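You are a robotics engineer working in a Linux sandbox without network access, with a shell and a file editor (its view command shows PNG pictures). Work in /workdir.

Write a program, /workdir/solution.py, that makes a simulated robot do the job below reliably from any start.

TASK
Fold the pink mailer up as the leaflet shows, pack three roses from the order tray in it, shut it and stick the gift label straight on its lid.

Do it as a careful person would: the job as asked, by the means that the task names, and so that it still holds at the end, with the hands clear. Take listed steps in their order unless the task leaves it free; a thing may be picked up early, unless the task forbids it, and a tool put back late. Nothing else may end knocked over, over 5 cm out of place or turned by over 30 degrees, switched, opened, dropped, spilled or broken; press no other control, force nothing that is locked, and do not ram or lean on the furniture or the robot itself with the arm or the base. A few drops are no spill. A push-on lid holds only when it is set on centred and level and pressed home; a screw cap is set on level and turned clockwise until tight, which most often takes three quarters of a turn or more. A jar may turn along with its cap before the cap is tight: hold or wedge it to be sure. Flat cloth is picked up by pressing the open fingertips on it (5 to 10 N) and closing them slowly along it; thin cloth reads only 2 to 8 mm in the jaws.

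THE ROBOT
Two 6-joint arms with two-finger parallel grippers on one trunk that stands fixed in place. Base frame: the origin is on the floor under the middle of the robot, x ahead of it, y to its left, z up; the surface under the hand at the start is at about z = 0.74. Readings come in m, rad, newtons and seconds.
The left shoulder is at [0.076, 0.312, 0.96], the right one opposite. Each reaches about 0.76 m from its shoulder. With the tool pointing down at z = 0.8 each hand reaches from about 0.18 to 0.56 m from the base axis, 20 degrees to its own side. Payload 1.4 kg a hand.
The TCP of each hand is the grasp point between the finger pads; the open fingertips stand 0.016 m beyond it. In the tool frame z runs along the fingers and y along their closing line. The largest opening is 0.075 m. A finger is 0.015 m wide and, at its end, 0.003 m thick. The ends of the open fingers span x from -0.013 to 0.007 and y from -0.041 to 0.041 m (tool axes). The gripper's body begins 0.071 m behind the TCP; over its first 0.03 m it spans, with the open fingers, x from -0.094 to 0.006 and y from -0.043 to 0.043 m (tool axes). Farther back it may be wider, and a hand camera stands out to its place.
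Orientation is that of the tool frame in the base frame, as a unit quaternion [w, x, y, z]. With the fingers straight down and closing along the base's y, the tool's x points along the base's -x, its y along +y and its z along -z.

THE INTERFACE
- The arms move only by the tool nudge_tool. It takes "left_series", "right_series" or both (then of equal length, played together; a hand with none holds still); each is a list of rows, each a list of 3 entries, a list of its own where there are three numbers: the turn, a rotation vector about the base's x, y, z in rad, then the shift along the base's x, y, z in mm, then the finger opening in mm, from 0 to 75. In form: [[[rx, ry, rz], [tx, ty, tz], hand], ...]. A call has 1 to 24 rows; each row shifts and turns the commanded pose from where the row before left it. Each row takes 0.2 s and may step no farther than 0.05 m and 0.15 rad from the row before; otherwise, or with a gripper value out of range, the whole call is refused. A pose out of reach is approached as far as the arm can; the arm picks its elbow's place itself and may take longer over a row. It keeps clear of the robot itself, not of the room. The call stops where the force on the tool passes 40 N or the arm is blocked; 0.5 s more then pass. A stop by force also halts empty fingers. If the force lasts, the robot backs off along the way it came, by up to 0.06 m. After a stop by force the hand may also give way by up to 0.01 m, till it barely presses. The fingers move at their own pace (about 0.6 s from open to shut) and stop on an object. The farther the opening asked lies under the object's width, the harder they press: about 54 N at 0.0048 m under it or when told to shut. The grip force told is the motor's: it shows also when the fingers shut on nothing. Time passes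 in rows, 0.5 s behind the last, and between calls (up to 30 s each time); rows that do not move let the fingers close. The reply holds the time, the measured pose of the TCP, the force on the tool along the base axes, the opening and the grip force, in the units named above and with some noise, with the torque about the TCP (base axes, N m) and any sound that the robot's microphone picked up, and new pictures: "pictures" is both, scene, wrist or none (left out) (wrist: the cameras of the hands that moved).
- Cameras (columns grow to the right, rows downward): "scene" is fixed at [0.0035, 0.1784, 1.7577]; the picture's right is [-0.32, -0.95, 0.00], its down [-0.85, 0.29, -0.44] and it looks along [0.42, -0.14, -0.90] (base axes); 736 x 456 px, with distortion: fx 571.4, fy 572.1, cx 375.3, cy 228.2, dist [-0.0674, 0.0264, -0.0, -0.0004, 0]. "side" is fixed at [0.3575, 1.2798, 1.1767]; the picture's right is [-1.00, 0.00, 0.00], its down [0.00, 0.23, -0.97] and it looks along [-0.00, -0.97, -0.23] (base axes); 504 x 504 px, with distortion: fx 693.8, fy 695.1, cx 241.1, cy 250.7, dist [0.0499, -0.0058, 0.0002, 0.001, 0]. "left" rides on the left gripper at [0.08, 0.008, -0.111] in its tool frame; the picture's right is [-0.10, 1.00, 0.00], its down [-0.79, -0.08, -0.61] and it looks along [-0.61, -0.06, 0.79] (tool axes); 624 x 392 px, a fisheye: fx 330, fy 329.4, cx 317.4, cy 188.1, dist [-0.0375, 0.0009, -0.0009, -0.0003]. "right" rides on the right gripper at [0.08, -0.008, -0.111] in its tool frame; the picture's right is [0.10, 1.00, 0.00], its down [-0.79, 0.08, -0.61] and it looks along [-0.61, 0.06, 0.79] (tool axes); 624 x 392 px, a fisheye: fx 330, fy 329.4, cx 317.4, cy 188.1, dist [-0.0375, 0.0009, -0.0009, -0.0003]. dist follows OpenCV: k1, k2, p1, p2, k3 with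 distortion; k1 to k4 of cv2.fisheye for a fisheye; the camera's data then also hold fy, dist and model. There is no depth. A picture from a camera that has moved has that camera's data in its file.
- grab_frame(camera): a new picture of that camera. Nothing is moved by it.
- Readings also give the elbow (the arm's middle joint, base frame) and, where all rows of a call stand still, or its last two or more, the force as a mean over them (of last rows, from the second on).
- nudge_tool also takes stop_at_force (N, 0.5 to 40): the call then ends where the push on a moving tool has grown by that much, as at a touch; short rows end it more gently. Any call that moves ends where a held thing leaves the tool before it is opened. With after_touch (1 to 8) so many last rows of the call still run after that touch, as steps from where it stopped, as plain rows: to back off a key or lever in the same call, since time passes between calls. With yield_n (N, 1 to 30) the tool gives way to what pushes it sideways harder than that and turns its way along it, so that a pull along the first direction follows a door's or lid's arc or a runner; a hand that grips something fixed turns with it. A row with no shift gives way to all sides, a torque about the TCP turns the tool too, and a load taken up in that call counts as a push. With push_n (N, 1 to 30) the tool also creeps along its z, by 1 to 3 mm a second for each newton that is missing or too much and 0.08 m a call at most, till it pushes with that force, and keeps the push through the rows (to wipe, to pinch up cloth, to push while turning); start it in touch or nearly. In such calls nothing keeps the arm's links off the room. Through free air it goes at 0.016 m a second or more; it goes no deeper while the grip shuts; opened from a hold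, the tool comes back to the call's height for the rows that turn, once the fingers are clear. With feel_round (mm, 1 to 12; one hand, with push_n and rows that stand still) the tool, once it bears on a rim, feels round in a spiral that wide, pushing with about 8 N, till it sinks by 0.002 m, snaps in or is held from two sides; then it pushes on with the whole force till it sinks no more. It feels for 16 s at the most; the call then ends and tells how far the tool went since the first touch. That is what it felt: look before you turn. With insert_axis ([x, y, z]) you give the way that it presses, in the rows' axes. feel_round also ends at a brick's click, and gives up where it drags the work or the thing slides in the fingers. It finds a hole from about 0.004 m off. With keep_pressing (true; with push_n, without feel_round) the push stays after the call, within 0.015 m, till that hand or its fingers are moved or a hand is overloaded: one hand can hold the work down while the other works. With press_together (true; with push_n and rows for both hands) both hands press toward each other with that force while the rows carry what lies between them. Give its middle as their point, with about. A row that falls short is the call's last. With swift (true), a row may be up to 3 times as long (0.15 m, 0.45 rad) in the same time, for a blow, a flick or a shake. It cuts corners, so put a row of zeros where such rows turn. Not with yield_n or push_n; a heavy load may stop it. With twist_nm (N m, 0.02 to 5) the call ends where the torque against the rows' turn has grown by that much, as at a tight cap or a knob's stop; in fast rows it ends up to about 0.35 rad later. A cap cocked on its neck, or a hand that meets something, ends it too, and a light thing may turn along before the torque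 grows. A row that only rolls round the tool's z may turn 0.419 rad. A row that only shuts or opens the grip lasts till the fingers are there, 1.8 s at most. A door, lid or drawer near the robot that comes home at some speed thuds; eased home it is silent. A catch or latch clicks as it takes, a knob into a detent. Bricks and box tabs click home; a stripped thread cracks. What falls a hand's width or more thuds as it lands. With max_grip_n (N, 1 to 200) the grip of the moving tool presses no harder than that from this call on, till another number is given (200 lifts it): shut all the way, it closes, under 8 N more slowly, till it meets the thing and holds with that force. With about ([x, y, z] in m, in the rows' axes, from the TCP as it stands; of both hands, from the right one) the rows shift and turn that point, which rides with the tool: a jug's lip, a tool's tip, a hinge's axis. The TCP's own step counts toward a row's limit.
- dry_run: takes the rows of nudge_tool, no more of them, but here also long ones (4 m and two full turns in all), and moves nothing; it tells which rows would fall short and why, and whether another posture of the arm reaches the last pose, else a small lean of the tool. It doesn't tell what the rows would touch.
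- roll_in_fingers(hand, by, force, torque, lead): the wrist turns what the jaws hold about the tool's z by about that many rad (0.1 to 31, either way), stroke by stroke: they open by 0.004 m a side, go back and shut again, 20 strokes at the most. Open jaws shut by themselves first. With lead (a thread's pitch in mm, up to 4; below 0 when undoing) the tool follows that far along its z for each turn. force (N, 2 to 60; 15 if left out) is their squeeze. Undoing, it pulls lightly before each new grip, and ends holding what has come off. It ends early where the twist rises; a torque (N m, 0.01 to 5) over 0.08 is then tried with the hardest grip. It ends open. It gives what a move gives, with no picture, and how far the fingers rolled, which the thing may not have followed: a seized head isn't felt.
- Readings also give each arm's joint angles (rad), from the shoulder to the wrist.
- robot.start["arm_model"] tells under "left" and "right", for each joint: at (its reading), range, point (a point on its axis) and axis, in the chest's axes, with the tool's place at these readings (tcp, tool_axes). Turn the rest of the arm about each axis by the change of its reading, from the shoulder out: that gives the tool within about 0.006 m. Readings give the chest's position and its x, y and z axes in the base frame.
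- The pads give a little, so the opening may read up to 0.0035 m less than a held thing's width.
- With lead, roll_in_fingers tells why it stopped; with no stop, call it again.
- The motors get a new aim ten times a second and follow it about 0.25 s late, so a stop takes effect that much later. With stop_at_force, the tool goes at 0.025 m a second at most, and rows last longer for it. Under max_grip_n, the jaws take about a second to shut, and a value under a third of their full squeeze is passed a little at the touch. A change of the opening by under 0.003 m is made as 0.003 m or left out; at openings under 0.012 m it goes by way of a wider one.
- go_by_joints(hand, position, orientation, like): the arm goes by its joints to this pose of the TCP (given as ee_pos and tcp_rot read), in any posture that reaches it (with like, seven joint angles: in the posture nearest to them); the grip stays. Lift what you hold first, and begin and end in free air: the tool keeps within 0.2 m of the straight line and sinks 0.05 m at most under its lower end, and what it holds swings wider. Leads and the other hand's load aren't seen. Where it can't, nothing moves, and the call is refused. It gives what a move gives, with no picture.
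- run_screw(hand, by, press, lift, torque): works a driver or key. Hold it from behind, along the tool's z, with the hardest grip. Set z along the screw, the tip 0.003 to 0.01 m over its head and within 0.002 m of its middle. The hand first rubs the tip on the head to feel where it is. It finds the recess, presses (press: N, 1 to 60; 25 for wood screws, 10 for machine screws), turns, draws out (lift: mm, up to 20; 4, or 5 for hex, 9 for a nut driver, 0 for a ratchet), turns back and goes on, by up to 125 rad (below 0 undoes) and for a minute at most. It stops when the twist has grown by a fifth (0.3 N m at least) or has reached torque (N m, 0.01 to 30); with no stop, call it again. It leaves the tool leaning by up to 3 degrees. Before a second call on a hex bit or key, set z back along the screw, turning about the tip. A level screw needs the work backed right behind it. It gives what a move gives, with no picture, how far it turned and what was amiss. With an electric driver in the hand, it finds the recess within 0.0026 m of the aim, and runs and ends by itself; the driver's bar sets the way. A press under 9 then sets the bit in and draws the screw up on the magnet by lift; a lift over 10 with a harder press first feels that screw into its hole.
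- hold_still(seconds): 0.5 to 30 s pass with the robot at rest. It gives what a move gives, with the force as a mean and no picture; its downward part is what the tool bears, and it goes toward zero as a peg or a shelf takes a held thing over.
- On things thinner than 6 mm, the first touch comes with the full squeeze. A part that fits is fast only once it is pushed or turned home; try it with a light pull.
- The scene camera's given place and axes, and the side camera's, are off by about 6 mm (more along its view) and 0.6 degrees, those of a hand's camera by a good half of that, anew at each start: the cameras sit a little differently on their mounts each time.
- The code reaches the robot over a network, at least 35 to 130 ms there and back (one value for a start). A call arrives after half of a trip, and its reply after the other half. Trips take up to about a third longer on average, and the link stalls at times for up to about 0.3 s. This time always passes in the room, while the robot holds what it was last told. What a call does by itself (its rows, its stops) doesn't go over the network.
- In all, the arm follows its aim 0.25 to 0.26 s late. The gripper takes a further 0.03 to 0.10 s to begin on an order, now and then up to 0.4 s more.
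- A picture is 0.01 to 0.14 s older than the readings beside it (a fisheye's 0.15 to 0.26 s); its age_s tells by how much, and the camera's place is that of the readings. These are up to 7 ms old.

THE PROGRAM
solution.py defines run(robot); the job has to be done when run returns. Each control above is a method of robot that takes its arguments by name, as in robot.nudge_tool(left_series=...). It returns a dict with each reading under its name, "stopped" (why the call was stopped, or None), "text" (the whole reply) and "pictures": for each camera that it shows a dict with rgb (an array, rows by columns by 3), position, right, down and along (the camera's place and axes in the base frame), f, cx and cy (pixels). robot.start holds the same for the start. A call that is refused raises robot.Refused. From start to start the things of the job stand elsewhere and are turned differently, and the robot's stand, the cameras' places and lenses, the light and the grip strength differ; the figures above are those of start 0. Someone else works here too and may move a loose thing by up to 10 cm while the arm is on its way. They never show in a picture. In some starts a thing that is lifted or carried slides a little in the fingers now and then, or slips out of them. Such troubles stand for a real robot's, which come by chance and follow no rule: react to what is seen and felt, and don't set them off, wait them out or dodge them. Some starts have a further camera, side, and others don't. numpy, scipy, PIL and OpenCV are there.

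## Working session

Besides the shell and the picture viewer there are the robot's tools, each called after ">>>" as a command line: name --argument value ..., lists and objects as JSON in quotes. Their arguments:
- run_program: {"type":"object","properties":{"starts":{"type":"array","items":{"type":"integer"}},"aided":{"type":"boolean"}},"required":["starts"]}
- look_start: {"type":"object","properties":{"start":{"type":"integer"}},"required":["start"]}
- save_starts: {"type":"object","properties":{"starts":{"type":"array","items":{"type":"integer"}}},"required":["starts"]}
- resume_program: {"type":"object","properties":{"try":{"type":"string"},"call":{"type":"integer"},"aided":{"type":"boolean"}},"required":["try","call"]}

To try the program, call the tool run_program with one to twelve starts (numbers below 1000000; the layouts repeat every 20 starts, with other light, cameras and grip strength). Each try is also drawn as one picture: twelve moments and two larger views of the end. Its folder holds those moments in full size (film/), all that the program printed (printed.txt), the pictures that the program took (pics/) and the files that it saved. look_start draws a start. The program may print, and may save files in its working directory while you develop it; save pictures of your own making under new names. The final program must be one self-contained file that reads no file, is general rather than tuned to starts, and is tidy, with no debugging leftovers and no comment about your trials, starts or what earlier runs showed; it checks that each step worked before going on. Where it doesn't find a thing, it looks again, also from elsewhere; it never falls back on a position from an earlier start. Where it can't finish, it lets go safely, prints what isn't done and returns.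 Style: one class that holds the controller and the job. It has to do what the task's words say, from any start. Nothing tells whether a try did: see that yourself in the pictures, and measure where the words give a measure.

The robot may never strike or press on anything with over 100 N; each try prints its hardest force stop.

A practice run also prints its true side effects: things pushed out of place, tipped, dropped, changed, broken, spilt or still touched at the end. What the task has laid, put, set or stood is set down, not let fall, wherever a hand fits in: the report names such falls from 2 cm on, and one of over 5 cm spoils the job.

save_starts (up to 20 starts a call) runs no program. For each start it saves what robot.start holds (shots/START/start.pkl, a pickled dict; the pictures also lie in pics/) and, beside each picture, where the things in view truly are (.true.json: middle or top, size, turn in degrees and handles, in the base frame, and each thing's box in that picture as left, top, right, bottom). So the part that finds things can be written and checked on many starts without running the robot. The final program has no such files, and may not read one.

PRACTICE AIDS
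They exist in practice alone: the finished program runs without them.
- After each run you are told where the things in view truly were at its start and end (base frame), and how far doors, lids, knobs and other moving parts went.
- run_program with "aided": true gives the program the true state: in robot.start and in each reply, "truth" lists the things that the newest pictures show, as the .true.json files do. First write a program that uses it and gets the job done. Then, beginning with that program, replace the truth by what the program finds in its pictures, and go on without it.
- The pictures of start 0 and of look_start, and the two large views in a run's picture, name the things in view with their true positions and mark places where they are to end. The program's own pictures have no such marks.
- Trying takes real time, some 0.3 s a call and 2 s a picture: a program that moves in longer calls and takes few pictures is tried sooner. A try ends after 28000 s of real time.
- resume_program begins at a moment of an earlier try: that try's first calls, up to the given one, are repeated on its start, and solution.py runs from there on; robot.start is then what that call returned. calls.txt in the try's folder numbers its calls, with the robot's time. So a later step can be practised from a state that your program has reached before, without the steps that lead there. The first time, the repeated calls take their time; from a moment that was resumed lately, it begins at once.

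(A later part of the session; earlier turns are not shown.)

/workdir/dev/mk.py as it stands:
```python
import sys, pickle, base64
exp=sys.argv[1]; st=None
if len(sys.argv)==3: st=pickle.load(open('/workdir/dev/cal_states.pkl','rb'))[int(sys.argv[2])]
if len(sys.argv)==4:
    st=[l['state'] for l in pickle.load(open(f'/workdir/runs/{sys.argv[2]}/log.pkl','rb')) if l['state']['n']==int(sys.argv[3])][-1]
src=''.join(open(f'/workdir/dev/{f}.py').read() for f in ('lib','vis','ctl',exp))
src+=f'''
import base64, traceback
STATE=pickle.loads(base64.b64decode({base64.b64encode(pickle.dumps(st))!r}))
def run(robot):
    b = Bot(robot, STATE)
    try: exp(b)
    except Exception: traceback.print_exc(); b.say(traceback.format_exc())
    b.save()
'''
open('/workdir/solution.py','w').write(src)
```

```bash
cd /workdir && cat src/z_dev.py; cat exp/l1.py; cat mk.py; cat sm
```

```text
import pickle, base64, traceback, time
np.set_printoptions(precision=1, suppress=True, linewidth=200)
TN = {'front wall': ('wall', FRONT), 'back wall': ('wall', BACK), 'lid': 'lid', 'tuck flap': 'tuck'}
for _s, _n in NAME.items():
    TN.update({_n + ' front ear': ('ear', FRONT, _s), _n + ' back ear': ('ear', BACK, _s), _n + ' outer wall': ('outer', _s), _n + ' wall top': ('top', _s), _n + ' inner wall': ('inner', _s), _n + ' lid wing': ('wing', _s)})
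SHORT = {v: ''.join(w[0] for w in k.split()) for k, v in TN.items()}; SHORT.update(tuck='tk', tilt='tilt', lift='lift', roll='roll')
def plain(x):
    if isinstance(x, (Way, Block, View)): return ['#' + type(x).__name__, *map(plain, x)]
    if isinstance(x, dict): return {k: plain(v) for k, v in x.items()}
    if isinstance(x, (list, tuple)): return type(x)(map(plain, x))
    if isinstance(x, np.ndarray) and x.ndim == 3 and x.dtype == np.uint8: return ['#png', cv2.imencode('.png', x)[1].tobytes()]
    if isinstance(x, np.ndarray) and x.ndim == 2 and x.dtype == bool: return ['#mask', cv2.imencode('.png', np.uint8(x))[1].tobytes()]
    return x
def rich(x):
    if isinstance(x, list) and x and isinstance(x[0], str) and x[0][:1] == '#':
        if x[0] == '#png': return cv2.imdecode(np.frombuffer(x[1], np.uint8), 1)
        if x[0] == '#mask': return cv2.imdecode(np.frombuffer(x[1], np.uint8), 0) > 0
        return globals()[x[0][1:]](*map(rich, x[1:]))
    if isinstance(x, dict): return {k: rich(v) for k, v in x.items()}
    if isinstance(x, (list, tuple)): return type(x)(map(rich, x))
    return x
def r0(x): return str(np.round(x).astype(int).tolist()).replace(' ', '')
class Stop(BaseException): pass
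class Spy:
    def __init__(s, robot, dev): s.__dict__.update(r=robot, d=dev)
    def __getattr__(s, name):
        f = getattr(s.r, name)
        if name in ('start', 'Refused'): return f
        def call(**kw):
            o = f(**kw); s.d.n += 1; s.d.note(o)
            if name not in ('dry_run', 'grab_frame'):
                extra = [l for l in o['text'].split('\n') if not l.startswith(('t:', 'left_', 'right_', 'chest', 'stops so far', 'left joints', 'right joints'))]
                if extra: s.d.say('   !!', s.d.n, str(extra)[:300])
            return o
        return call
class Dev(Packer):
    def __init__(s, robot, state=None):
        s.txt = open('log.txt', 'w'); s.pk = open('log.pkl', 'wb'); s.n = 0; s.true = {}; s.shown = {}; s.T = {}; s.last_truth = []
        super().__init__(robot); s.robot = Spy(robot, s)
        if state: s.__dict__.update(state)
        s.note(robot.start)
    def say(s, *a): print(*a, file=s.txt, flush=True)
    def note(s, o):
        if not o.get('truth'): return
        s.last_truth = o['truth']; s.T.update({t['name']: t for t in o['truth']})
        roses = [t for t in o['truth'] if t['name'] == 'rose']
        if roses: s.T['roses'] = roses
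        T = {t['name'][12:]: t for t in o['truth'] if t['name'].startswith('pink mailer')}
        s.true.update({TN[k]: t['now'] for k, t in T.items() if k in TN})
        m = T.get('')
        if m:
            y = np.radians(m['yaw'] + 90); U = np.array([np.cos(y), np.sin(y), 0])
            if abs(m['tilt']) < 2:
                def uz(n): p = (np.array(T[n]['pivot']) - m['centre']) * 1000; return complex(p @ U, p[2])
                for n in T:
                    if 'back wall' not in T and n in ('left back ear', 'right back ear', 'lid'): s.true['wall', BACK] = np.degrees(np.angle(uz(n) - 54))
                    if 'front wall' not in T and n in ('left front ear', 'right front ear'): s.true['wall', FRONT] = np.degrees(np.angle(-np.conj(uz(n) + 54)))
                w = np.exp(1j * np.radians(s.true.get(('wall', BACK), 0)))
                for n in T:
                    if 'lid' not in T and n in ('left lid wing', 'right lid wing', 'tuck flap'): s.true['lid'] = np.degrees(np.angle((uz(n) - 54 - 57.3 * w) / w))
            c, sn = s.unit(m['tilt'])
            K = {'front wall': (54 - 108 * c, 0), 'back wall': (54, 0), 'left outer wall': (54 - 54 * c, 88.3), 'right outer wall': (54 - 54 * c, -88.3)}
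            a = [(54 - 54 * c, 0)] + [v for k, v in K.items() if k in T]; b = [m['centre'][:2]] + [T[k]['pivot'][:2] for k in K if k in T]
            a = np.array(a) / 1000 @ [1, 1j]; b = np.array(b) @ [1, 1j]
            y = np.angle(np.sum((b - b.mean()) * np.conj(a - a.mean())) + 0.003 * np.exp(1j * y)); o = b.mean() - a.mean() * np.exp(1j * y)
            g = getattr(s, 'gauge', (0, 0)); o = o * np.exp(1j * g[1]) + g[0]; s.pose = np.array([o.real, o.imag, 0.74]), y + g[1]; s.true.update(tilt=m['tilt'], lift=round(1000 * (m['centre'][2] - .7415) - 54 * sn) * (m['tilt'] > 3))
    def news(s):
        now = {SHORT[k]: round(v) for k, v in s.true.items()}
        L = s.T.get('gift label'); g = getattr(s, 'gauge', (0, 0))
        if L and s.true.get('lid', 0) > 80: p = L['centre'][:2] @ np.array([1, 1j]) * np.exp(1j * g[1]) + g[0]; now['label'] = r0([*s.to_mailer(np.array([p.real, p.imag, L['centre'][2]])), L['yaw'] + 90 + np.degrees(g[1] - s.pose[1]), L['tilt']])
        if hasattr(s, 'pose'): now['box'] = r0([*s.to_mailer(s.pose[0])[:2], np.degrees(s.pose[1] - s.yaw)])
        out = ' '.join(f'{k}={v}' for k, v in sorted(now.items()) if s.shown.get(k, 0) != v); s.shown = now
        return out
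    def state(s): return {k: v for k, v in s.__dict__.items() if k not in ('robot', 'reply', 'pk', 'txt')}
    def mark(s, tag, **kw):
        pickle.dump(plain(dict(tag=tag, n=s.n, state=s.state(), reply={k: v for k, v in s.reply.items() if k != 'pictures'}, **kw)), s.pk); s.pk.flush()
        if s.pk.tell() > 25e6: s.pk = open(f'log{s.n:04}.pkl', 'wb')
    def move(s, paths, hold=0, **options):
        st = [f for f in traceback.extract_stack()[:-1] if f.name not in ('go', 'move')]
        tag = st[-1].name
        if getattr(s, 'watch', 0) and tag != 'travel' and s.last_truth: options.setdefault('pictures', 'wrist')
        super().move(paths, hold, **options); t = s.news()
        for h, p in paths.items():
            tip = s.tip(h)
            if tag != 'travel' or getattr(s, 'loud', 0): s.say(f"{s.n} {tag} {NAME[h][0]} {r0(tip)} d={r0(tip - s.to_mailer(p[-1].point))} F={r0(np.array(s.reply[NAME[h] + '_contact_force']) @ s.rot(2, s.yaw))} g={s.gap(h):.1f} {t}"); t = ''
        if t: s.say(s.n, tag, t)
    def snap(s, cam='side'):
        if cam in s.robot.start['pictures'] or cam in getattr(s, 'cams', ()): s.robot.grab_frame(camera=cam)
    def fit_errors(s, sights):
        ok = super().fit_errors(sights); s.say('fit', ok, np.array(s.last_score), s.news())
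        if not ok: s.mark('sights', sights=sights)
        elif hasattr(s, 'pose'): d = s.yaw - s.pose[1]; s.gauge = s.origin[:2] @ [1, 1j] - s.pose[0][:2] @ [1, 1j] * np.exp(1j * d), d; s.pose = s.origin, s.yaw
        return ok
    def survey(s, views):
        ok = super().survey(views); s.mark('survey', views=views[:1] if ok or len(views) == 1 else views); return ok
    def fit_mailer(s, views, changed, *a):
        who = traceback.extract_stack()[-3].name; s.mark('fit', views=views, changed=changed, who=who, own=True); t = s.news()
        ok = super().fit_mailer(views, changed, *a); s.news()
        fresh = {TN[x['name'][12:]] for x in s.last_truth if x['name'][12:] in TN}
        e = [f'{SHORT[k]}={s.fold[k]:.0f}' for k in s.fold if k in changed or k in s.true and abs(s.fold[k] - s.true[k]) > 5]
        if hasattr(s, 'pose'): e.append(s.shown['box'])
        s.say(s.n, 'LOOK', who, t, '=>', 'ok' if ok else 'BAD', f'{s.misfit[0]:.2f}/{s.misfit[1]}', *e); s.mark(who); return ok
    def let_go(s, side):
        s.mark('let_go'); return super().let_go(side)
    def until(s, done, step, failure, tries=3):
        super().until(done, step, failure, tries)
        if 'flat mailer' in failure: s.mark('calibrate')
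    def fold_mailer(s): s.stage(super().fold_mailer)
    def pack_roses(s): s.stage(super().pack_roses)
    def shut_mailer(s): s.stage(super().shut_mailer)
    def stick_label(s): s.stage(super().stick_label)
    def stage(s, f):
        try: f()
        except Exception as e: s.say('EXC', repr(e), [f'{f.name}:{f.lineno}' for f in traceback.extract_tb(e.__traceback__) if f.name not in ('until', '<lambda>')][1:]); raise
        s.mark(f.__name__); s.say('=====', f.__name__, s.n, s.reply['t'])
    def look_at(s, side, target):
        v = super().look_at(side, target); s.mark('at', view=v, target=target, who=traceback.extract_stack()[-2].name); return v
    def find_roses(s, views, middle, half):
        r = super().find_roses(views, middle, half); g = getattr(s, 'gauge', (0, 0))
        T = [(t['centre'][:2] @ np.array([1, 1j]) * np.exp(1j * g[1]) + g[0], t['tilt']) for t in s.T.get('roses', [])]
        s.say(s.n, 'roses', [r0(s.to_mailer(p)[:2]) for p in r], 'true', [r0([*s.to_mailer(np.array([p.real, p.imag, 0]))[:2], t]) for p, t in T]); return r
    def label_miss(s, view, *a):
        r = super().label_miss(view, *a); s.say(s.n, 'label seen', r and (r[0] + LABEL_PLACE, r[1]), round(float(s.last_score), 2), s.news(), s.shown.get('label')); return r
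    def tip_up(s, side):
        r = super().tip_up(side); s.say('   edge', r0(s.last_score)); return r
    def best_place(s, *a):
        p = super().best_place(*a); s.say('place', r0([*s.origin[:2] * 1000, np.degrees(s.yaw)]), p and r0([*p[0][:2] * 1000, np.degrees(p[1])]), r0(s.last_score)); return p
    def route(s, side, start, goal, gap):
        c = super().route(side, start, goal, gap); room = s.clearance(side, np.linspace(c[:-1], c[1:], 15, axis=1), gap).ravel()
        if room.min() < min(8, room[0] - 2, room[-1] - 2): s.say('   tight route', NAME[side], r0([room[0], room.min(), room[-1], room.argmin()]))
        return c
def run(robot):
    st = rich(pickle.loads(base64.b64decode(STATE)))
    if st: st = min(st, key=lambda x: np.abs(np.r_[x[0]['left_joint angles'], x[0]['right_joint angles']] - np.r_[robot.start['left_joint angles'], robot.start['right_joint angles']]).sum())[1]
    b = Exp(robot, st)
    if not st: b.cams = list(robot.start['pictures'])
    try: b.exp()
    except Stop: b.say('stop')
    except Exception as e: b.say('EXC', repr(e), [f'{f.name}:{f.lineno}' for f in traceback.extract_tb(e.__traceback__)][2:])
    b.say('end t', b.reply['t'], 'cpu', round(time.process_time()))
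class Exp(Dev):
    def exp(s):
        s.watch = 1
        s.go(LEFT, s.way[LEFT]._replace(force=np.array([0, 0, -20.])))
        a, b, c = s.path_shut_lid(RIGHT)
        s.play(RIGHT, a)
        for _ in range(2): s.settle(RIGHT)
        s.go(RIGHT, *b)
        s.offset[RIGHT] = np.zeros(3)
        s.go(RIGHT, *c[:1]); s.go(RIGHT, *c[1:2]); s.go(RIGHT, *c[2:7]); s.go(RIGHT, *c[7:])
"""mk.py EXP [RUN:TAG-or-CALL ...]"""
import sys, pickle, base64, glob
def source(): return ''.join(open(f).read() for f in sorted(glob.glob('/workdir/src/[a-y]_*.py')))
def marks(run):
    for name in sorted(glob.glob(sorted(glob.glob(f'/workdir/runs/{run}') or glob.glob(f'/workdir/runs/{run}*'))[0] + '/log*.pkl')):
        with open(name, 'rb') as f:
            while True:
                try: yield pickle.load(f)
                except EOFError: break
if __name__ == '__main__':
    st = []
    for a in sys.argv[2:]:
        run, key = a.split(':')
        l = [l for l in marks(run) if key in (str(l['n']), l['tag'])][-1]
        st.append((l['reply'], l['state'])); print(run, 'call', l['n'], l['tag'])
    src = source() + open('/workdir/src/z_dev.py').read() + open(f'/workdir/exp/{sys.argv[1]}.py').read() + f'\nSTATE = {base64.b64encode(pickle.dumps(st))!r}\n'
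    compile(src, 'solution.py', 'exec'); open('/workdir/solution.py', 'w').write(src)
#!/usr/bin/env python3
import sys, glob, re, itertools
for d in sorted(x for p in sys.argv[1:] for x in glob.glob(f'/workdir/runs/{p}*')):
    L = open(d + '/log.txt').read().split('\n'); who = [l.split()[2] for l in L if ' LOOK ' in l]
    usual = dict(fold_ear=2, pack_rose=3, shut_mailer=2, raise_walls=1)
    rep = [f'{k}x{n}' for k, g in itertools.groupby(who) if (n := len(list(g))) > usual.get(k, 1)]
    print(d.split('/')[-1], *rep, 'clicks', [l.split()[1] for l in L if 'click' in l], 'thuds', [l.split()[1] for l in L if 'thud' in l], 'hard places', [l.split()[-1] for l in L if l.startswith('place') and int(l.split(',')[-1][:-1]) > 150], *[l[:200] for l in L if l.startswith(('EXC', 'end', '   tight', 'Not'))])
```

```bash
cd /workdir && cat src/c_see.py
```

```text
    # ------------------------------------------------------------------ pictures

    def scene_view(self):
        picture = self.robot.grab_frame(camera='scene')['pictures']['scene']
        given = picture['position'], np.transpose([picture['right'], picture['down'], picture['along']])
        return self.masked(View(picture, *(self.scene_camera or given)))

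    def masked(self, view):
        """The View with the pixels marked that the arms may hide."""
        hidden = np.zeros(view.picture['rgb'].shape[:2], np.uint8)
        for side in NAME:
            q = self.solve(side, *self.tool(side))
            middles, radii = self.balls(side, q, self.gap(side))
            middles, radii = np.vstack([middles, np.linspace(*self.chain(side, q)[3][1:3], 6)]), np.r_[radii, [0.06] * 6]
            ahead = (middles - view.position) @ view.axes[:, 2] > radii + 0.01
            sizes = view.picture['f'] * (radii / np.linalg.norm(middles - view.position, axis=1) + 0.02)
            for pixel, size in zip(self.project(view, middles)[ahead], sizes[ahead]):
                cv2.circle(hidden, np.int32(np.clip(pixel, -9999, 9999)), int(size), 1, -1)
        return view._replace(hidden=hidden > 0)

    def hand_view(self, side):
        self.wait(0.5)
        camera = self.true_camera(side, *self.strain(side, *self.reading(side)), self.error[side])
        picture = self.robot.grab_frame(camera=NAME[side])['pictures'][NAME[side]]
        return self.masked(View(picture, *camera, play=4 if self.way[side].force.any() else 1))

    def viewpoints(self, side, target, scatter, farthest):
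        """Many postures, well clear of everything, from which the hand's camera sees the target."""
        spin, back, out, distance = self.random.uniform([-2.2, -0.6, -0.5, 0.2], [2.2, 0.5, 0.9, farthest], (3000, 4)).T
        axes = self.rot(0, -side * out) @ self.rot(1, back) @ self.rot(2, spin) @ DOWN
        target = target + self.random.uniform(-scatter, scatter, (3000, 3)) * [1, 1, 0]
        q, spare = self.reach(side, target - axes @ SIGHT * distance[:, None] - axes @ CAMERA, axes)
        middles, radii = self.balls(side, q, 0)
        return q[(spare > 14) & (self.clearance(side, q, 0) > 50) & ((middles[..., 2] - radii).min(1) > TABLE + 0.09)]

    def look_at(self, side, target):
        """A View of the target from close above."""
        q = np.vstack([self.viewpoints(side, target, 0.005, 0.25), self.joints(side)])
        cost = np.linalg.norm(q - q[-1], axis=1) + 8 * (self.chain(side, q)[1] @ SIGHT)[:, 2]
        self.travel(side, self.posture(side, q[np.argmin([*cost[:-1], np.inf])]))
        return self.hand_view(side)

    @staticmethod
    def project(view, points):
        picture, d = view.picture, view.picture['dist']
        x, y, z = np.moveaxis((points - view.position) @ view.axes, -1, 0)
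        if picture['model'] == 'fisheye':
            r = np.hypot(x, y) + 1e-12
            angle = np.arctan2(r, z)
            scale = angle * np.polyval([*d[3::-1], 1], np.minimum(angle, 1.5) ** 2) / r
            x, y = x * scale, y * scale
        else:
            x, y = x / z, y / z
            r2 = x * x + y * y
            scale = np.polyval([d[4], d[1], d[0], 1], r2) + 2 * (d[2] * y + d[3] * x)
            x, y = x * scale + d[3] * r2, y * scale + d[2] * r2
        return np.stack([picture['f'] * x + picture['cx'], picture['fy'] * y + picture['cy']], -1)

    @staticmethod
    def colours(view, pixels):
        """The picture's colours at a grid of pixels; black outside it."""
        return cv2.remap(view.picture['rgb'].astype(np.float32), pixels.astype(np.float32), None, cv2.INTER_LINEAR)

    @staticmethod
    def visible(view, pixels):
        column, row = np.moveaxis(np.int32(np.clip(pixels + 1.5, 0, np.add(view.hidden.shape[::-1], 1))), -1, 0)
        return np.pad(~view.hidden, 1)[row, column]

    @staticmethod
    def tints(rgb):
        """Where colours are those of the card, the roses or the tray, and how cool, bright and pale they are."""
        r, g, b = np.moveaxis(np.log(rgb + np.float32(4)), -1, 0)
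        flush = r - g + 0.65 * (b - g)
        return {'flush': flush, 'pink': (flush > 0.19) & (r - g > 0.14) & (r - g < 0.75) & (b - g > -0.08), 'red': flush > 1.17,
                'teal': (r - g < -0.4) & (g > 3), 'cool': np.minimum(b - r, 0.1), 'bright': b, 'pale': -np.clip(flush, 0.1, 0.4)}

    def from_above(self, views, height, middle=(0.55, 0), half=(0.45, 0.75), step=0.004, slope=np.eye(3)):
        """A grid on a level or sloping plane at this height over the table, and the tints seen there (wood if hidden)."""
        x, y = np.meshgrid(*(np.arange(-h, h, step) for h in half))
        points = np.dstack([x, y, 0 * x]) @ slope.T + [*middle[:2], TABLE + height]
        total, count = np.array([0.8, 0.65, 0.5]), 0.01
        for view in views:
            pixels = self.project(view, points)
            seen = self.visible(view, pixels)[..., None]
            total, count = total + seen * self.colours(view, pixels), count + seen
        return points, self.tints(total / count)

    def match(self, plan, cues, yaws):
        """The score, place and yaw at which a thing fits a view from above best.

        Each cue is a tint, outlines (mm) within which it is strong, and outlines within which it is weak.
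        The score is the geometric mean of the cues' contrasts.
        """
        points, tints = plan
        step, best = 1000 * np.linalg.norm(points[0, 1] - points[0, 0]), (-np.inf,)
        size = int(max(np.linalg.norm(np.vstack(weak), axis=1).max() for _, _, weak in cues) / step) + 2

        def kernel(outlines, yaw):
            mask = np.zeros((2 * size + 1,) * 2, np.uint8)
            for outline in outlines:
                corners = 16 * (outline @ self.rot(2, yaw)[:2, :2].T / step + size)
                cv2.fillPoly(mask, [np.int32(corners)], 255, cv2.LINE_AA, 4)
            return np.float32(mask / mask.sum())
        for yaw in np.radians(yaws):
            contrasts = [cv2.filter2D(np.float32(tints[tint]), -1, kernel(strong, yaw) - kernel(weak, yaw),
                                      borderType=cv2.BORDER_REPLICATE) for tint, strong, weak in cues]
            score = np.prod(np.maximum(contrasts, 0), 0) ** (1 / len(cues))
            if score.max() > best[0]:
                best = score.max(), points.reshape(-1, 3)[score.argmax()], yaw
        return best

    @staticmethod
    def oblong(front, back, half_width, middle=0):
        return np.array([(front, -half_width), (back, -half_width), (back, half_width), (front, half_width)]) + [0, middle]

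    # ------------------------------------------------------------------ finding things

    def find_blank(self, views):
        """Finds the flat blank by its shape."""
        card = list(OUTLINE.values())
        cues = [('pink', card, [(outline - [50, 0]) * 1.22 + [50, 0] for outline in card])]
        score, place, yaw = self.match(self.from_above(views, 0), cues, range(-180, 180, 3))
        return (place, yaw) if score > 0.15 else None

    def find_leaflet(self, views):
        """Finds the leaflet's foot; all that is behind its leaning face counts as taken."""
        cues = [('bright', [self.oblong(0, 20, 50, v)], [self.oblong(-20, 0, 50, v)]) for v in (-160, 160)]
        cues += [('cool', [self.oblong(0, 25, 208)], [self.oblong(-20, 0, 208), *(self.oblong(-20, 10, 25, v) for v in (245, -245))])]
        score, place, yaw = self.match(self.from_above(views, 0, self.origin[:2] + [0.35, 0], (0.2, 0.5)), cues, range(-30, 31))
        if score > 0.3:
            axes = self.rot(2, yaw) @ self.rot(1, 0.35)
            self.things['leaflet'] = Block(place + axes @ [0.1, 0, 0.3], axes, np.array([0.1, 0.215, 0.3]))
        self.last_score = score
        return score > 0.3

    def find_tray(self, views):
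        cues = [('teal', [self.oblong(-80, 80, 110)], [self.oblong(-100, 100, 130)])]
        score, place, yaw = self.match(self.from_above(views, 0.01, (0.45, 0), (0.35, 0.7)), cues, range(0, 180, 3))
        if score > 0.09:
            self.things['tray'] = Block(place - [0, 0, 0.01], self.rot(2, yaw), np.array([0.08, 0.11, 0.014]))
        self.last_score = score
        return score > 0.09

    def label_cues(self, tint):
        """The cues of the label's two sides, its far end and its near end."""
        return [*((tint, [self.oblong(-37, 37, 4, 21 * side)], [self.oblong(-37, 37, 4, 29 * side)]) for side in NAME),
                *((tint, [self.oblong(29.5 * end, 37.5 * end, 25)], [self.oblong(37.5 * end, 45.5 * end, 25)])
                  for end in (BACK, FRONT))]

    def find_roses(self, views, middle, half):
        """The places on the table of all that looks like a rose within a square."""
        points, tints = self.from_above(views, 0.035, middle, (half, half), 0.0015)
        red = cv2.morphologyEx(np.uint8(tints['red']), cv2.MORPH_CLOSE, np.ones((5, 5), np.uint8))
        depth = cv2.GaussianBlur(1.5 * cv2.distanceTransform(red, cv2.DIST_L2, 5), (0, 0), 3)
        places = []
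        while depth.max() > 9:
            places.append(points.reshape(-1, 3)[depth.argmax()] - [0, 0, 0.035])
            depth[np.linalg.norm((points - places[-1])[..., :2], axis=2) < 0.034] = 0
        return places

    def find_label(self, views, middle=(0.52, -0.35), half=(0.3, 0.35), step=0.003, yaws=range(-80, 81, 4)):
        """Finds the bright label that stands out over the edge of the dark feeder."""
        top, round_it = self.oblong(42, 100, 55), self.oblong(-80, 150, 120)
        cues = [*self.label_cues('bright'), ('bright', [self.oblong(-37, 37, 25)], [top]), ('cool', [top], [round_it])]
        score, place, yaw = self.match(self.from_above(views, LABEL_HEIGHT, middle, half, step), cues, yaws)
        if score > 0.33:
            self.label, axes = (place, yaw), self.rot(2, yaw)
            self.things['feeder'] = Block(place + axes @ [0.045, 0, -LABEL_HEIGHT], axes, np.array([0.06, 0.06, 0.076]))
            self.things['label'] = Block(place, axes, np.array([0.038, 0.025, 0.004]))
        self.last_score = score
        return score > 0.33

    def label_miss(self, view, rise=0, droop=0):
        """The label's shift (mm) and turn (degrees) from its place on the lid, or from hanging over that; None if unseen."""
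        middle, slope = self.to_base(np.add(LABEL_PLACE, (0, 0, rise))), self.rot(2, self.yaw) @ self.rot(1, np.radians(droop))
        plan = self.from_above([view], middle[2] - TABLE, middle, (0.075, 0.075), 0.001, slope)
        score, place, turn = self.match(plan, self.label_cues('pale')[:3], np.arange(-35, 35, 0.5))
        self.last_score = score
        return (self.to_mailer(place) - self.to_mailer(middle), np.degrees(turn)) if score > 0.08 else None

    def survey(self, views):
        """Notes where the things round the mailer stand, from the first View that shows each; tells if all are seen."""
        found = [any(find([view]) for view in views) for find in (self.find_leaflet, self.find_label, self.find_tray)]
        if found[2]:
            self.note_roses(self.find_roses(views[:1], self.things['tray'].middle, 0.14))
        return all(found)

    def note_roses(self, places):
        self.roses = places
        self.things = {name: block for name, block in self.things.items() if not name.startswith('rose')}
        for number, place in enumerate(places):
            self.things[f'rose {number}'] = Block(place, np.eye(3), np.array([0.022, 0.022, 0.056]))

    # ------------------------------------------------------------------ calibration on the flat blank

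    def rim_points(self):
        """Points along the flat blank's rim, and the way that it runs there with the card on its right."""
        points, ways = [], []
        for line in RIM:
            for a, b in np.stack([line[:-1], line[1:]], 1):
                length = np.linalg.norm(b - a)
                for share in np.linspace(3, length - 3, int(length / 4) * (length > 7)) / length:
                    points += [(*(a + share * (b - a)) * [1, side], 2.5) for side in NAME]
                    ways += [(*(b - a) / length * [side, 1], 0) for side in NAME]
        return self.to_base(points), ways @ self.rot(2, self.yaw).T

    def find_rim(self, view, pixels, outward, reach):
        """Where pink turns to wood on lines across the rim, and whether it does."""
        along = np.arange(-reach - 3, reach + 3.01, 0.5)
        rgb = self.colours(view, pixels[:, None] + outward[:, None] * along[:, None])
        flush, light = rgb @ [1, -2, 1], rgb.sum(-1) + 20
        drop = sum(flush[:, k:k - 12] - flush[:, k + 4:k - 8] for k in (3, 4, 5)) / 3
        inside = flush[:, :-12] / light[:, :-12]
        score = drop / light[:, :-12] * ((inside > 0.08) & (inside < 0.35) & (light[:, 12:] > 0.33 * light[:, :-12]))
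        at = np.clip(np.argmax(score * (1 - 0.3 * np.abs(along[6:-6]) / reach), 1), 1, score.shape[1] - 2)
        each = np.arange(len(pixels))
        before, peak, after = drop[each, at - 1], drop[each, at], drop[each, at + 1]
        offset = along[at + 6] + 0.5 * np.clip(0.5 * (before - after) / np.minimum(before - 2 * peak + after, -1e-6), -1, 1)
        found = pixels + outward * offset[:, None]
        return found, (score[each, at] > 0.035) & self.visible(view, found)

    def place_camera(self, view, reaches, spread=(1, 1)):
        """The View with its camera put where the blank's rim fits the picture, or None."""
        points, ways = self.rim_points()
        change = np.zeros(6)

        def moved(change):
            return View(view.picture, view.position + change[:3], self.matrix(change[3:]) @ view.axes, view.hidden)

        def misses(change):
            pixels = np.sum((self.project(moved(change), points[seen]) - found[seen]) * outward[seen], 1)
            return np.r_[pixels, change / np.repeat(spread, 3)]
        for reach in reaches:
            pixels = self.project(moved(change), points)
            outward = (self.project(moved(change), points + 1e-4 * ways) - pixels)[:, ::-1] * [1, -1]
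            outward /= np.linalg.norm(outward, axis=1)[:, None]
            found, seen = self.find_rim(view, pixels, outward, reach)
            fit = least_squares(misses, change, loss='cauchy', f_scale=reach / 5, x_scale=[1, 1, 1, 4, 4, 4])
            change = fit.x
        return moved(change) if seen.sum() > 100 and np.median(np.abs(fit.fun)) < 0.5 else None

    def sighting_ways(self, side, count=16):
        """Poses, as unlike as can be, from which the hand's camera sees the blank; in the order of a short tour."""
        q = self.viewpoints(side, self.origin + [0.02, 0, 0], 0.045, 0.36)
        gaps = cdist(*[q * [2, 1.5, 1, 1, 1, 0.7]] * 2)
        chosen = [0]
        while len(chosen) < count:
            chosen.append(gaps[chosen].min(0).argmax())
        return [self.posture(side, q[k]) for k in sorted(chosen, key=lambda k: q[k, 5])]

    def placed(self, sight):
        side, joints, view = sight
        return View(view.picture, *self.true_camera(side, *joints, self.error[side]), view.hidden)

    def fit_errors(self, sights):
        """Fits both arms' errors and the blank's place to the pictures; tells whether they agree."""
        spread = np.r_[ERROR_SPREAD, ERROR_SPREAD, 0.015, 0.015, 0.03]
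        for reaches in ((50, 40, 30, 20, 12, 6, 3, 3), (20, 12, 6, 3, 3)):
            placed = []
            for sight in sights:
                view = self.place_camera(self.placed(sight), reaches)
                if view:
                    placed.append((*sight[:2], view))

            def unpack(values):
                *errors, shift, yaw = np.split(values * spread, [len(ERROR), -3, -1])
                return dict(zip(NAME, ERROR + errors)), np.r_[shift, 0], yaw[0]

            def misses(values):
                errors, shift, yaw = unpack(values)
                turn, each = self.rot(2, yaw), []
                for side, joints, view in placed:
                    position, axes = self.true_camera(side, *joints, errors[side])
                    ahead = self.origin + shift + turn @ (view.position + 0.2 * view.axes[:, 2] - self.origin)
                    twist = axes @ (turn @ view.axes).T
                    each.append(np.r_[(position + 0.2 * axes[:, 2] - ahead) / 0.0004, twist[[2, 0, 1], [1, 2, 0]] / 0.00175])
                return np.r_[np.ravel(each), values]
            fit = least_squares(misses, np.zeros(len(spread)), max_nfev=4)
            fit = least_squares(misses, fit.x, loss='cauchy', f_scale=3, ftol=1e-3)
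            self.error, shift, yaw = unpack(fit.x)
            self.origin, self.yaw = self.origin + shift, self.yaw + yaw
        good = np.abs(fit.fun[:6 * len(placed)]).reshape(-1, 6).max(1) < 5
        self.last_score = (len(placed), good.sum(), np.std(fit.fun[:6 * len(placed)].reshape(-1, 6)[good]))
        return all(sum(ok for ok, each in zip(good, placed) if each[0] == side) >= 10 for side in NAME)

    def park(self, side):
        """Takes a hand up and out to its side, where it hides nothing from the scene camera."""
        self.travel(side, Way(np.array([0.25, 0.48 * side, TABLE + 0.22]), DOWN, 0, np.zeros(3), 0, 30))

    def overview(self):
        for side in NAME:
            self.park(side)
        return [self.scene_view()]

    def tour(self, side):
        """Yields a hand's Views of the flat blank, each with its joints' readings."""
        self.park(-side)
        for way in self.sighting_ways(side):
            self.travel(side, way)
            view = self.hand_view(side)
            yield side, self.strain(side, *self.reading(side)), view

    def calibrate(self, _):
        """Finds everything, and learns from the flat blank, if it stays put, where the hands and cameras truly are."""
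        self.error = {side: ERROR.copy() for side in NAME}
        views = self.overview()
        first = self.find_blank(views)
        blank = first or self.find_blank([self.look_at(side, np.array([0.38, 0.1 * side, TABLE + 0.12])) for side in NAME])
        if not blank:
            return
        self.origin, self.yaw = blank
        self.survey(views)
        sights, views = [*self.tour(LEFT), *self.tour(RIGHT)], self.overview()
        last = self.find_blank(views)
        if first and last and np.linalg.norm(first[0] - last[0]) > 0.007 or not self.fit_errors(sights):
            return
        for side in NAME:
            self.restart_path(side)
        scene = self.place_camera(views[0], (12, 8, 5, 3, 2, 2), (0.008, 0.012)) or views[0]
        if self.survey([scene, *map(self.placed, sights)]):
            self.scene_camera, self.front_limit = scene[1:3], self.rim_points()[0][:, 0].min() + 0.055
```

```bash
cd /workdir && cat src/d_fit.py; awk '/===== fold_mailer/{p=1} p' runs/092_start77/log.txt | cut -c1-190 | head -90
```

```text
    # ------------------------------------------------------------------ seeing how the mailer is folded
    # A state lists the mailer's shift (u, v) and turn from where it is thought to be, and then the values of self.fold.

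    def edges(self, views, state, sighted=True):
        """Yields the Edges of the panels' near faces in each View."""
        fold, turn = dict(zip(self.fold, state[3:])), self.rot(2, np.radians(state[2]))
        axes, shifts = map(np.array, zip(*(self.frame(panel, fold) for panel in OUTLINE)))
        axes, shifts = turn @ axes, shifts @ turn.T + [*state[:2], 0]
        for view in views:
            eye = (self.to_mailer(view.position) - shifts)[:, None] @ axes
            flat = EDGE + np.outer(eye[EDGE_PANEL, 0, 2] > 1.5, [0, 0, 3])
            points = np.einsum('nij,knj->kni', axes[EDGE_PANEL], flat) + shifts[EDGE_PANEL]
            pixels, within, ahead = self.project(view, self.to_base(points))
            outward = (ahead - pixels)[:, ::-1] * [1, -1]
            length = np.linalg.norm(outward, axis=1) + 1e-9
            outward *= (np.sign(np.sum(outward * (pixels - within), 1)) / length)[:, None]
            length, shape = np.minimum(5 * length, 12), np.zeros(view.hidden.shape, np.uint8)
            if sighted:
                local = (points[1] - shifts[:, None]) @ axes
                share = (local[..., 2] - 1.5) / (local - eye + 1e-9)[..., 2]
                u, v, _ = np.int32(np.clip(local + share[..., None] * (eye - local) + 300, 0, 599)).T
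                length *= ~((PANEL_MAP[v, u] == np.arange(len(axes))) & (np.abs(share.T - 0.5) < 0.5)).any(1)
                for number in range(len(axes)):
                    cv2.fillPoly(shape, [np.int32(8 * pixels - 4 * outward)[EDGE_PANEL == number]], 1, shift=3)
            yield Edges(pixels, outward, length, shape)

    def card_map(self, view):
        """+1 where a View shows the card or the roses, -1 where it shows something else, 0 where it is hidden."""
        tints = self.tints(view.picture['rgb'])
        middle = np.mean([np.median(np.r_[tints['flush'][tints['pink'] == kind], 0.4 * kind]) for kind in (0, 1)])
        return np.float32(np.clip(8 * (cv2.GaussianBlur(tints['flush'], (0, 0), 0.8) - middle), -1, 1) * ~view.hidden)

    @staticmethod
    def profiles(image, edges, offsets):
        lines = edges.pixels[:, None] + edges.outward[:, None] * np.reshape(offsets, (-1, 1))
        return cv2.remap(image, np.float32(lines), None, cv2.INTER_LINEAR)

    def agreement(self, views, cards, state):
        """How well a state fits the pictures, and the share of its silhouette that is not card."""
        total = 0
        for view, card, edges in zip(views, cards, self.edges(views, state)):
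            crowd = np.maximum(1 - cdist(edges.pixels, edges.pixels) / 7, 0) @ edges.length / 7
            contrast = edges.length / np.maximum(crowd, 1) @ self.profiles(card, edges, (-2, 2)) @ (1, -1)
            covered = card[edges.shape > 0]
            total += (np.array([covered.sum() + 4 * contrast, np.sum(covered < 0), np.sum(covered != 0)])
                      * np.linalg.norm(view.position - self.origin) / view.picture['f'] / view.play)
        return total[0], (total[1] + 0.01) / (total[2] + 0.01)

    def find_edges(self, card, edges, reach):
        """How far out each edge is found in a picture, and the length of edge for which that counts."""
        bare = ~self.profiles(edges.shape, edges, (3, 7)).any(1)
        sums = np.cumsum(self.profiles(card, edges, np.arange(-reach - 2, reach + 8.1, 0.5) - 0.25), 1)
        inside, here, near, far = sums[:, :-20], sums[:, 4:-16], sums[:, 8:-12], sums[:, 20:]
        drop = (here - inside) / 4 - np.where(bare[:, None], (far - here) / 24 + (near - here) / 12, (near - here) / 4)
        offsets = np.arange(-reach, reach + 0.1, 0.5)
        seen = (drop.max(1) > 1.05) & (bare | EDGE_CUT & (reach < 10))
        return offsets[np.argmax(drop * (drop > 1.05) * (1 - 0.2 * np.abs(offsets) / reach), 1)], seen * edges.length

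    def refine(self, views, cards, state, spread, reaches):
        """The state near this one at which the panels' edges lie on those in the pictures; the cameras may give a little."""
        size = len(state)
        spread, change = np.r_[spread, np.kron([view.play for view in views], CAMERA_PLAY)], np.zeros(size + 6 * len(views))

        def edges_at(change, sighted=False):
            moved = [view._replace(position=view.position + play[:3], axes=self.matrix(play[3:]) @ view.axes)
                     for view, play in zip(views, (change * spread)[size:].reshape(-1, 6))]
            return list(self.edges(moved, state + (change * spread)[:size], sighted))
        for reach in reaches:
            each = edges_at(change, True)
            goal, length = np.hstack([self.find_edges(card, edges, reach) for card, edges in zip(cards, each)])
            slopes = 1e5 * np.array([np.hstack([np.sum((new.pixels - old.pixels) * old.outward, 1) for old, new in
                                                zip(each, edges_at(change + step))]) for step in 1e-5 * np.eye(len(change))])
            goal += change @ slopes
            for scale in np.geomspace(reach / 2, max(reach / 6, 0.8), 8):
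                weights = length / 20 / (scale + (goal - change @ slopes) ** 2 / scale / 3) ** 2
                change = np.linalg.solve(weights * slopes @ slopes.T + np.eye(len(change)), weights * slopes @ goal)
        self.last_score = (change * spread)[size:]
        return state + (change * spread)[:size]

    def fit_mailer(self, views, expected, tolerance):
        """Fits the mailer's place and folds to the pictures; expected are the folds that should just have changed."""
        cards, parts = [self.card_map(view) for view in views], ['u', 'v', 'turn', *self.fold]
        spread = np.array([12 if part in expected else self.drift.get(part, 2.5) for part in parts])

        def best(states):
            return max(states, key=lambda state: self.agreement(views, cards, state)[0])
        starts = [np.r_[0, 0, 0, list({**self.fold, **change}.values())] for change in (expected, {})[:1 + bool(expected)]]
        found = []
        for scatter, limit in ((0, 0.08), (30, 0.08), (60, tolerance)):
            if scatter:
                starts = [np.r_[self.search(lambda draws: [-self.agreement(views, cards, np.r_[draw, start[3:]])[0] for draw in draws],
                                            start[:3], scatter * np.array([1, 1, 0.3]), 5, 30), start[3:]] for start in starts]
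            state = best([self.refine(views, cards, start, spread, (24, 12, 6)) for start in starts])
            for part in expected:
                number, (low, high) = parts.index(part), sorted((expected[part], self.fold[part]))
                state = best([state, *(np.r_[state[:number], value, state[number + 1:]]
                                       for value in np.arange(low - 20 - scatter / 2, high + 30 + scatter / 2, 4))])
            found.append(self.refine(views, cards, state, spread, (8, 4)))
            state = best(found)
            self.misfit = self.agreement(views, cards, state)[1], scatter
            if self.misfit[0] < limit:
                self.origin, self.yaw = self.to_base([*state[:2], 0]), self.yaw + np.radians(state[2])
                self.fold = dict(zip(self.fold, state[3:]))
                return True
        return False

    def look(self, side, expected=None):
        """Takes a hand aside and sees how the mailer lies and is folded; failing that, looks again from elsewhere."""
        before, self.fold = self.fold, {**self.fold, **(expected or {})}
        self.travel(side, self.aside(side))
        loose = {part: angle for part, angle in self.fold.items() if part not in self.drift}
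        self.fold = before
        views = [self.hand_view(side), self.hand_view(-side), self.scene_view()]
        if not self.fit_mailer(views, expected or {}, 0.08):
            views[2] = self.look_at(side, self.to_base((0, 0, 130)))
            self.park(side)
            if not self.fit_mailer([*views, self.scene_view()], {**loose, **(expected or {})}, 0.15):
                raise self.Failed('the mailer is not seen as it should be')

    def fix(self, angles):
        """Notes folds that cannot change any more."""
        self.fold.update(angles)
        self.drift.update(dict.fromkeys(angles, 0.01))
===== fold_mailer 340 737.4
place [453,32,-7] None [0,0]
341 release l [-49,83,83] d=[-4,0,-2] F=[4,-1,-1] g=27.7 liw=98
342 travel fw=90 l=-1
347 LOOK pack_roses  => ok 0.02/0 [-1,0,0]
348 travel fw=89 l=0
349 roses ['[13,408]', '[76,369]', '[58,295]'] true ['[83,371,0]', '[20,414,0]', '[64,297,0]']
350 travel fw=90
352 roses ['[79,371]'] true ['[83,371,0]', '[20,414,0]', '[64,297,0]']
356 take_rose l [79,365,19] d=[-4,-2,-4] F=[-4,-3,1] g=64.5 
357 settle l [83,366,23] d=[0,-1,0] F=[-5,-3,0] g=64.5 
358 take_rose l [84,366,23] d=[1,-1,0] F=[-3,-2,2] g=42.4 
359 take_rose l [83,362,98] d=[0,-5,-4] F=[0,0,-3] g=42.4 
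360 travel fw=89
361 play l [28,-1,23] d=[-2,-1,2] F=[-2,1,3] g=42.4 
362 pack_rose l [14,-3,99] d=[-1,-3,-2] F=[3,-1,-1] g=49.6 
363 travel box=[-1,0,-1] bw=88
366 travel box=[-1,0,0] fw=90 l=2
371 LOOK pack_rose  => ok 0.02/0 [-1,0,0]
371 roses ['[19,0]'] true ['[22,1,0]', '[20,414,0]', '[64,297,0]']
372 travel bw=90 fw=89 l=0
373 roses ['[13,408]', '[58,295]'] true ['[22,1,0]', '[20,414,0]', '[64,297,0]']
374 travel fw=90 l=-3
376 roses ['[61,299]'] true ['[22,1,0]', '[20,414,0]', '[64,297,0]']
380 take_rose l [60,298,20] d=[0,-1,-2] F=[-5,-1,1] g=64.0 
381 take_rose l [60,298,20] d=[0,-1,-2] F=[-5,-1,1] g=43.5 
382 take_rose l [57,298,97] d=[-4,-2,-5] F=[-1,1,-3] g=43.5 l=-2
384 travel bw=89 fw=89 l=0
   !! 385 ['the left forearm leant on something, up to 6 N']
385 play l [14,-49,43] d=[20,-6,24] F=[-2,1,4] g=43.5 l=2 tilt=5
   !! 386 ['the left forearm leant on something, up to 6 N']
386 pack_rose l [-25,-41,93] d=[-4,2,-7] F=[2,-1,-1] g=43.5 l=0 tilt=0 tk=1
388 travel bw=88 fw=90 l=1
389 play l [60,300,20] d=[-1,1,-2] F=[0,0,3] g=43.5 
390 release l [37,298,74] d=[0,2,-3] F=[5,0,-2] g=63.4 bw=90 l=-4
392 travel bw=89 fw=89 l=0
396 travel fw=90
401 LOOK pack_rose  => ok 0.02/0 [-2,0,0]
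401 roses ['[21,1]'] true ['[21,1,0]', '[62,300,0]', '[19,414,0]']
402 travel fw=89
403 roses ['[10,408]', '[56,299]'] true ['[21,1,0]', '[62,300,0]', '[19,414,0]']
404 travel bw=90 fw=90 l=-4
406 roses ['[59,301]'] true ['[21,1,0]', '[62,300,0]', '[19,414,0]']
410 take_rose l [58,300,16] d=[-1,-1,-2] F=[-5,-2,1] g=64.5 bw=88 l=1
411 take_rose l [58,301,17] d=[-1,0,-1] F=[-6,-1,1] g=43.3 
412 take_rose l [56,301,94] d=[-3,0,-4] F=[-1,-1,-4] g=43.5 bw=90 l=-3
414 travel bw=89 fw=89 l=0
   !! 415 ['the left forearm leant on something, up to 6 N']
415 play l [13,-50,43] d=[19,-7,23] F=[-3,1,3] g=43.3 box=[-1,0,0] l=1 lift=1 tilt=4
   !! 416 ['the left forearm leant on something, up to 7 N']
416 pack_rose l [-20,-43,96] d=[1,0,-4] F=[7,-2,-1] g=43.5 l=0 lift=0 tilt=0
418 travel bw=90 fw=88 l=-2
419 play l [59,302,17] d=[0,1,-1] F=[0,0,3] g=43.5 
420 release l [37,298,72] d=[1,0,-1] F=[6,0,-1] g=63.4 l=-3
422 travel fw=89 l=0
427 travel fw=88 l=-1
432 LOOK pack_rose  => ok 0.02/0 [-2,1,0]
432 roses ['[19,2]'] true ['[21,1,0]', '[61,302,0]', '[18,414,0]']
433 travel fw=89 l=0
434 roses ['[11,408]', '[55,299]'] true ['[21,1,0]', '[61,302,0]', '[18,414,0]']
435 travel fw=88 l=-2
437 roses ['[58,303]'] true ['[21,1,0]', '[61,302,0]', '[18,414,0]']
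438 travel l=-3
441 take_rose l [58,303,14] d=[0,0,0] F=[-6,-1,2] g=64.3 l=-2
442 take_rose l [58,304,14] d=[0,1,0] F=[-6,-1,1] g=42.8 
443 take_rose l [57,302,90] d=[-1,-2,-3] F=[-2,0,-2] g=42.8 
445 travel bw=89 fw=89 l=0
   !! 446 ['the left forearm leant on something, up to 7 N']
446 play l [16,-47,43] d=[21,-4,23] F=[-5,1,3] g=42.8 l=2 tilt=6
   !! 447 ['the left forearm leant on something, up to 7 N']
447 pack_rose l [-19,-43,99] d=[2,0,-1] F=[6,-2,-1] g=42.8 l=0 tilt=0
449 travel bw=90 fw=88 l=-2
450 play l [57,307,13] d=[-1,4,0] F=[1,0,2] g=42.8 
451 release l [36,303,69] d=[1,3,0] F=[5,-1,-1] g=62.8 bw=92 l=-7
453 travel bw=90 fw=89 l=0
458 travel fw=88 l=-1
463 LOOK pack_rose  => ok 0.02/0 [-1,0,0]
463 roses ['[20,4]'] true ['[22,0,0]', '[60,305,0]', '[18,414,0]']
464 travel box=[-2,0,0] fw=89 l=0
465 roses ['[10,408]', '[53,303]'] true ['[22,0,0]', '[60,305,0]', '[18,414,0]']
466 travel box=[-1,0,0] bw=92 fw=88 l=-7
468 roses ['[56,308]'] true ['[22,0,0]', '[60,305,0]', '[18,414,0]']
469 travel l=-5
472 take_rose l [55,311,13] d=[-1,2,1] F=[-6,-2,1] g=63.8 bw=90 l=-1
473 take_rose l [55,311,13] d=[-1,3,1] F=[-6,-1,2] g=42.6 
474 take_rose l [55,309,89] d=[-2,1,-3] F=[-1,0,-3] g=42.6 bw=92 l=-5
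476 travel box=[-2,0,0] bw=89 fw=89 l=0
   !! 477 ['the left forearm leant on something, up to 7 N']
477 play l [15,-49,43] d=[21,-6,23] F=[-6,2,4] g=42.6 box=[-1,0,0] l=2 tilt=5
   !! 478 ['the left forearm leant on something, up to 7 N']
```

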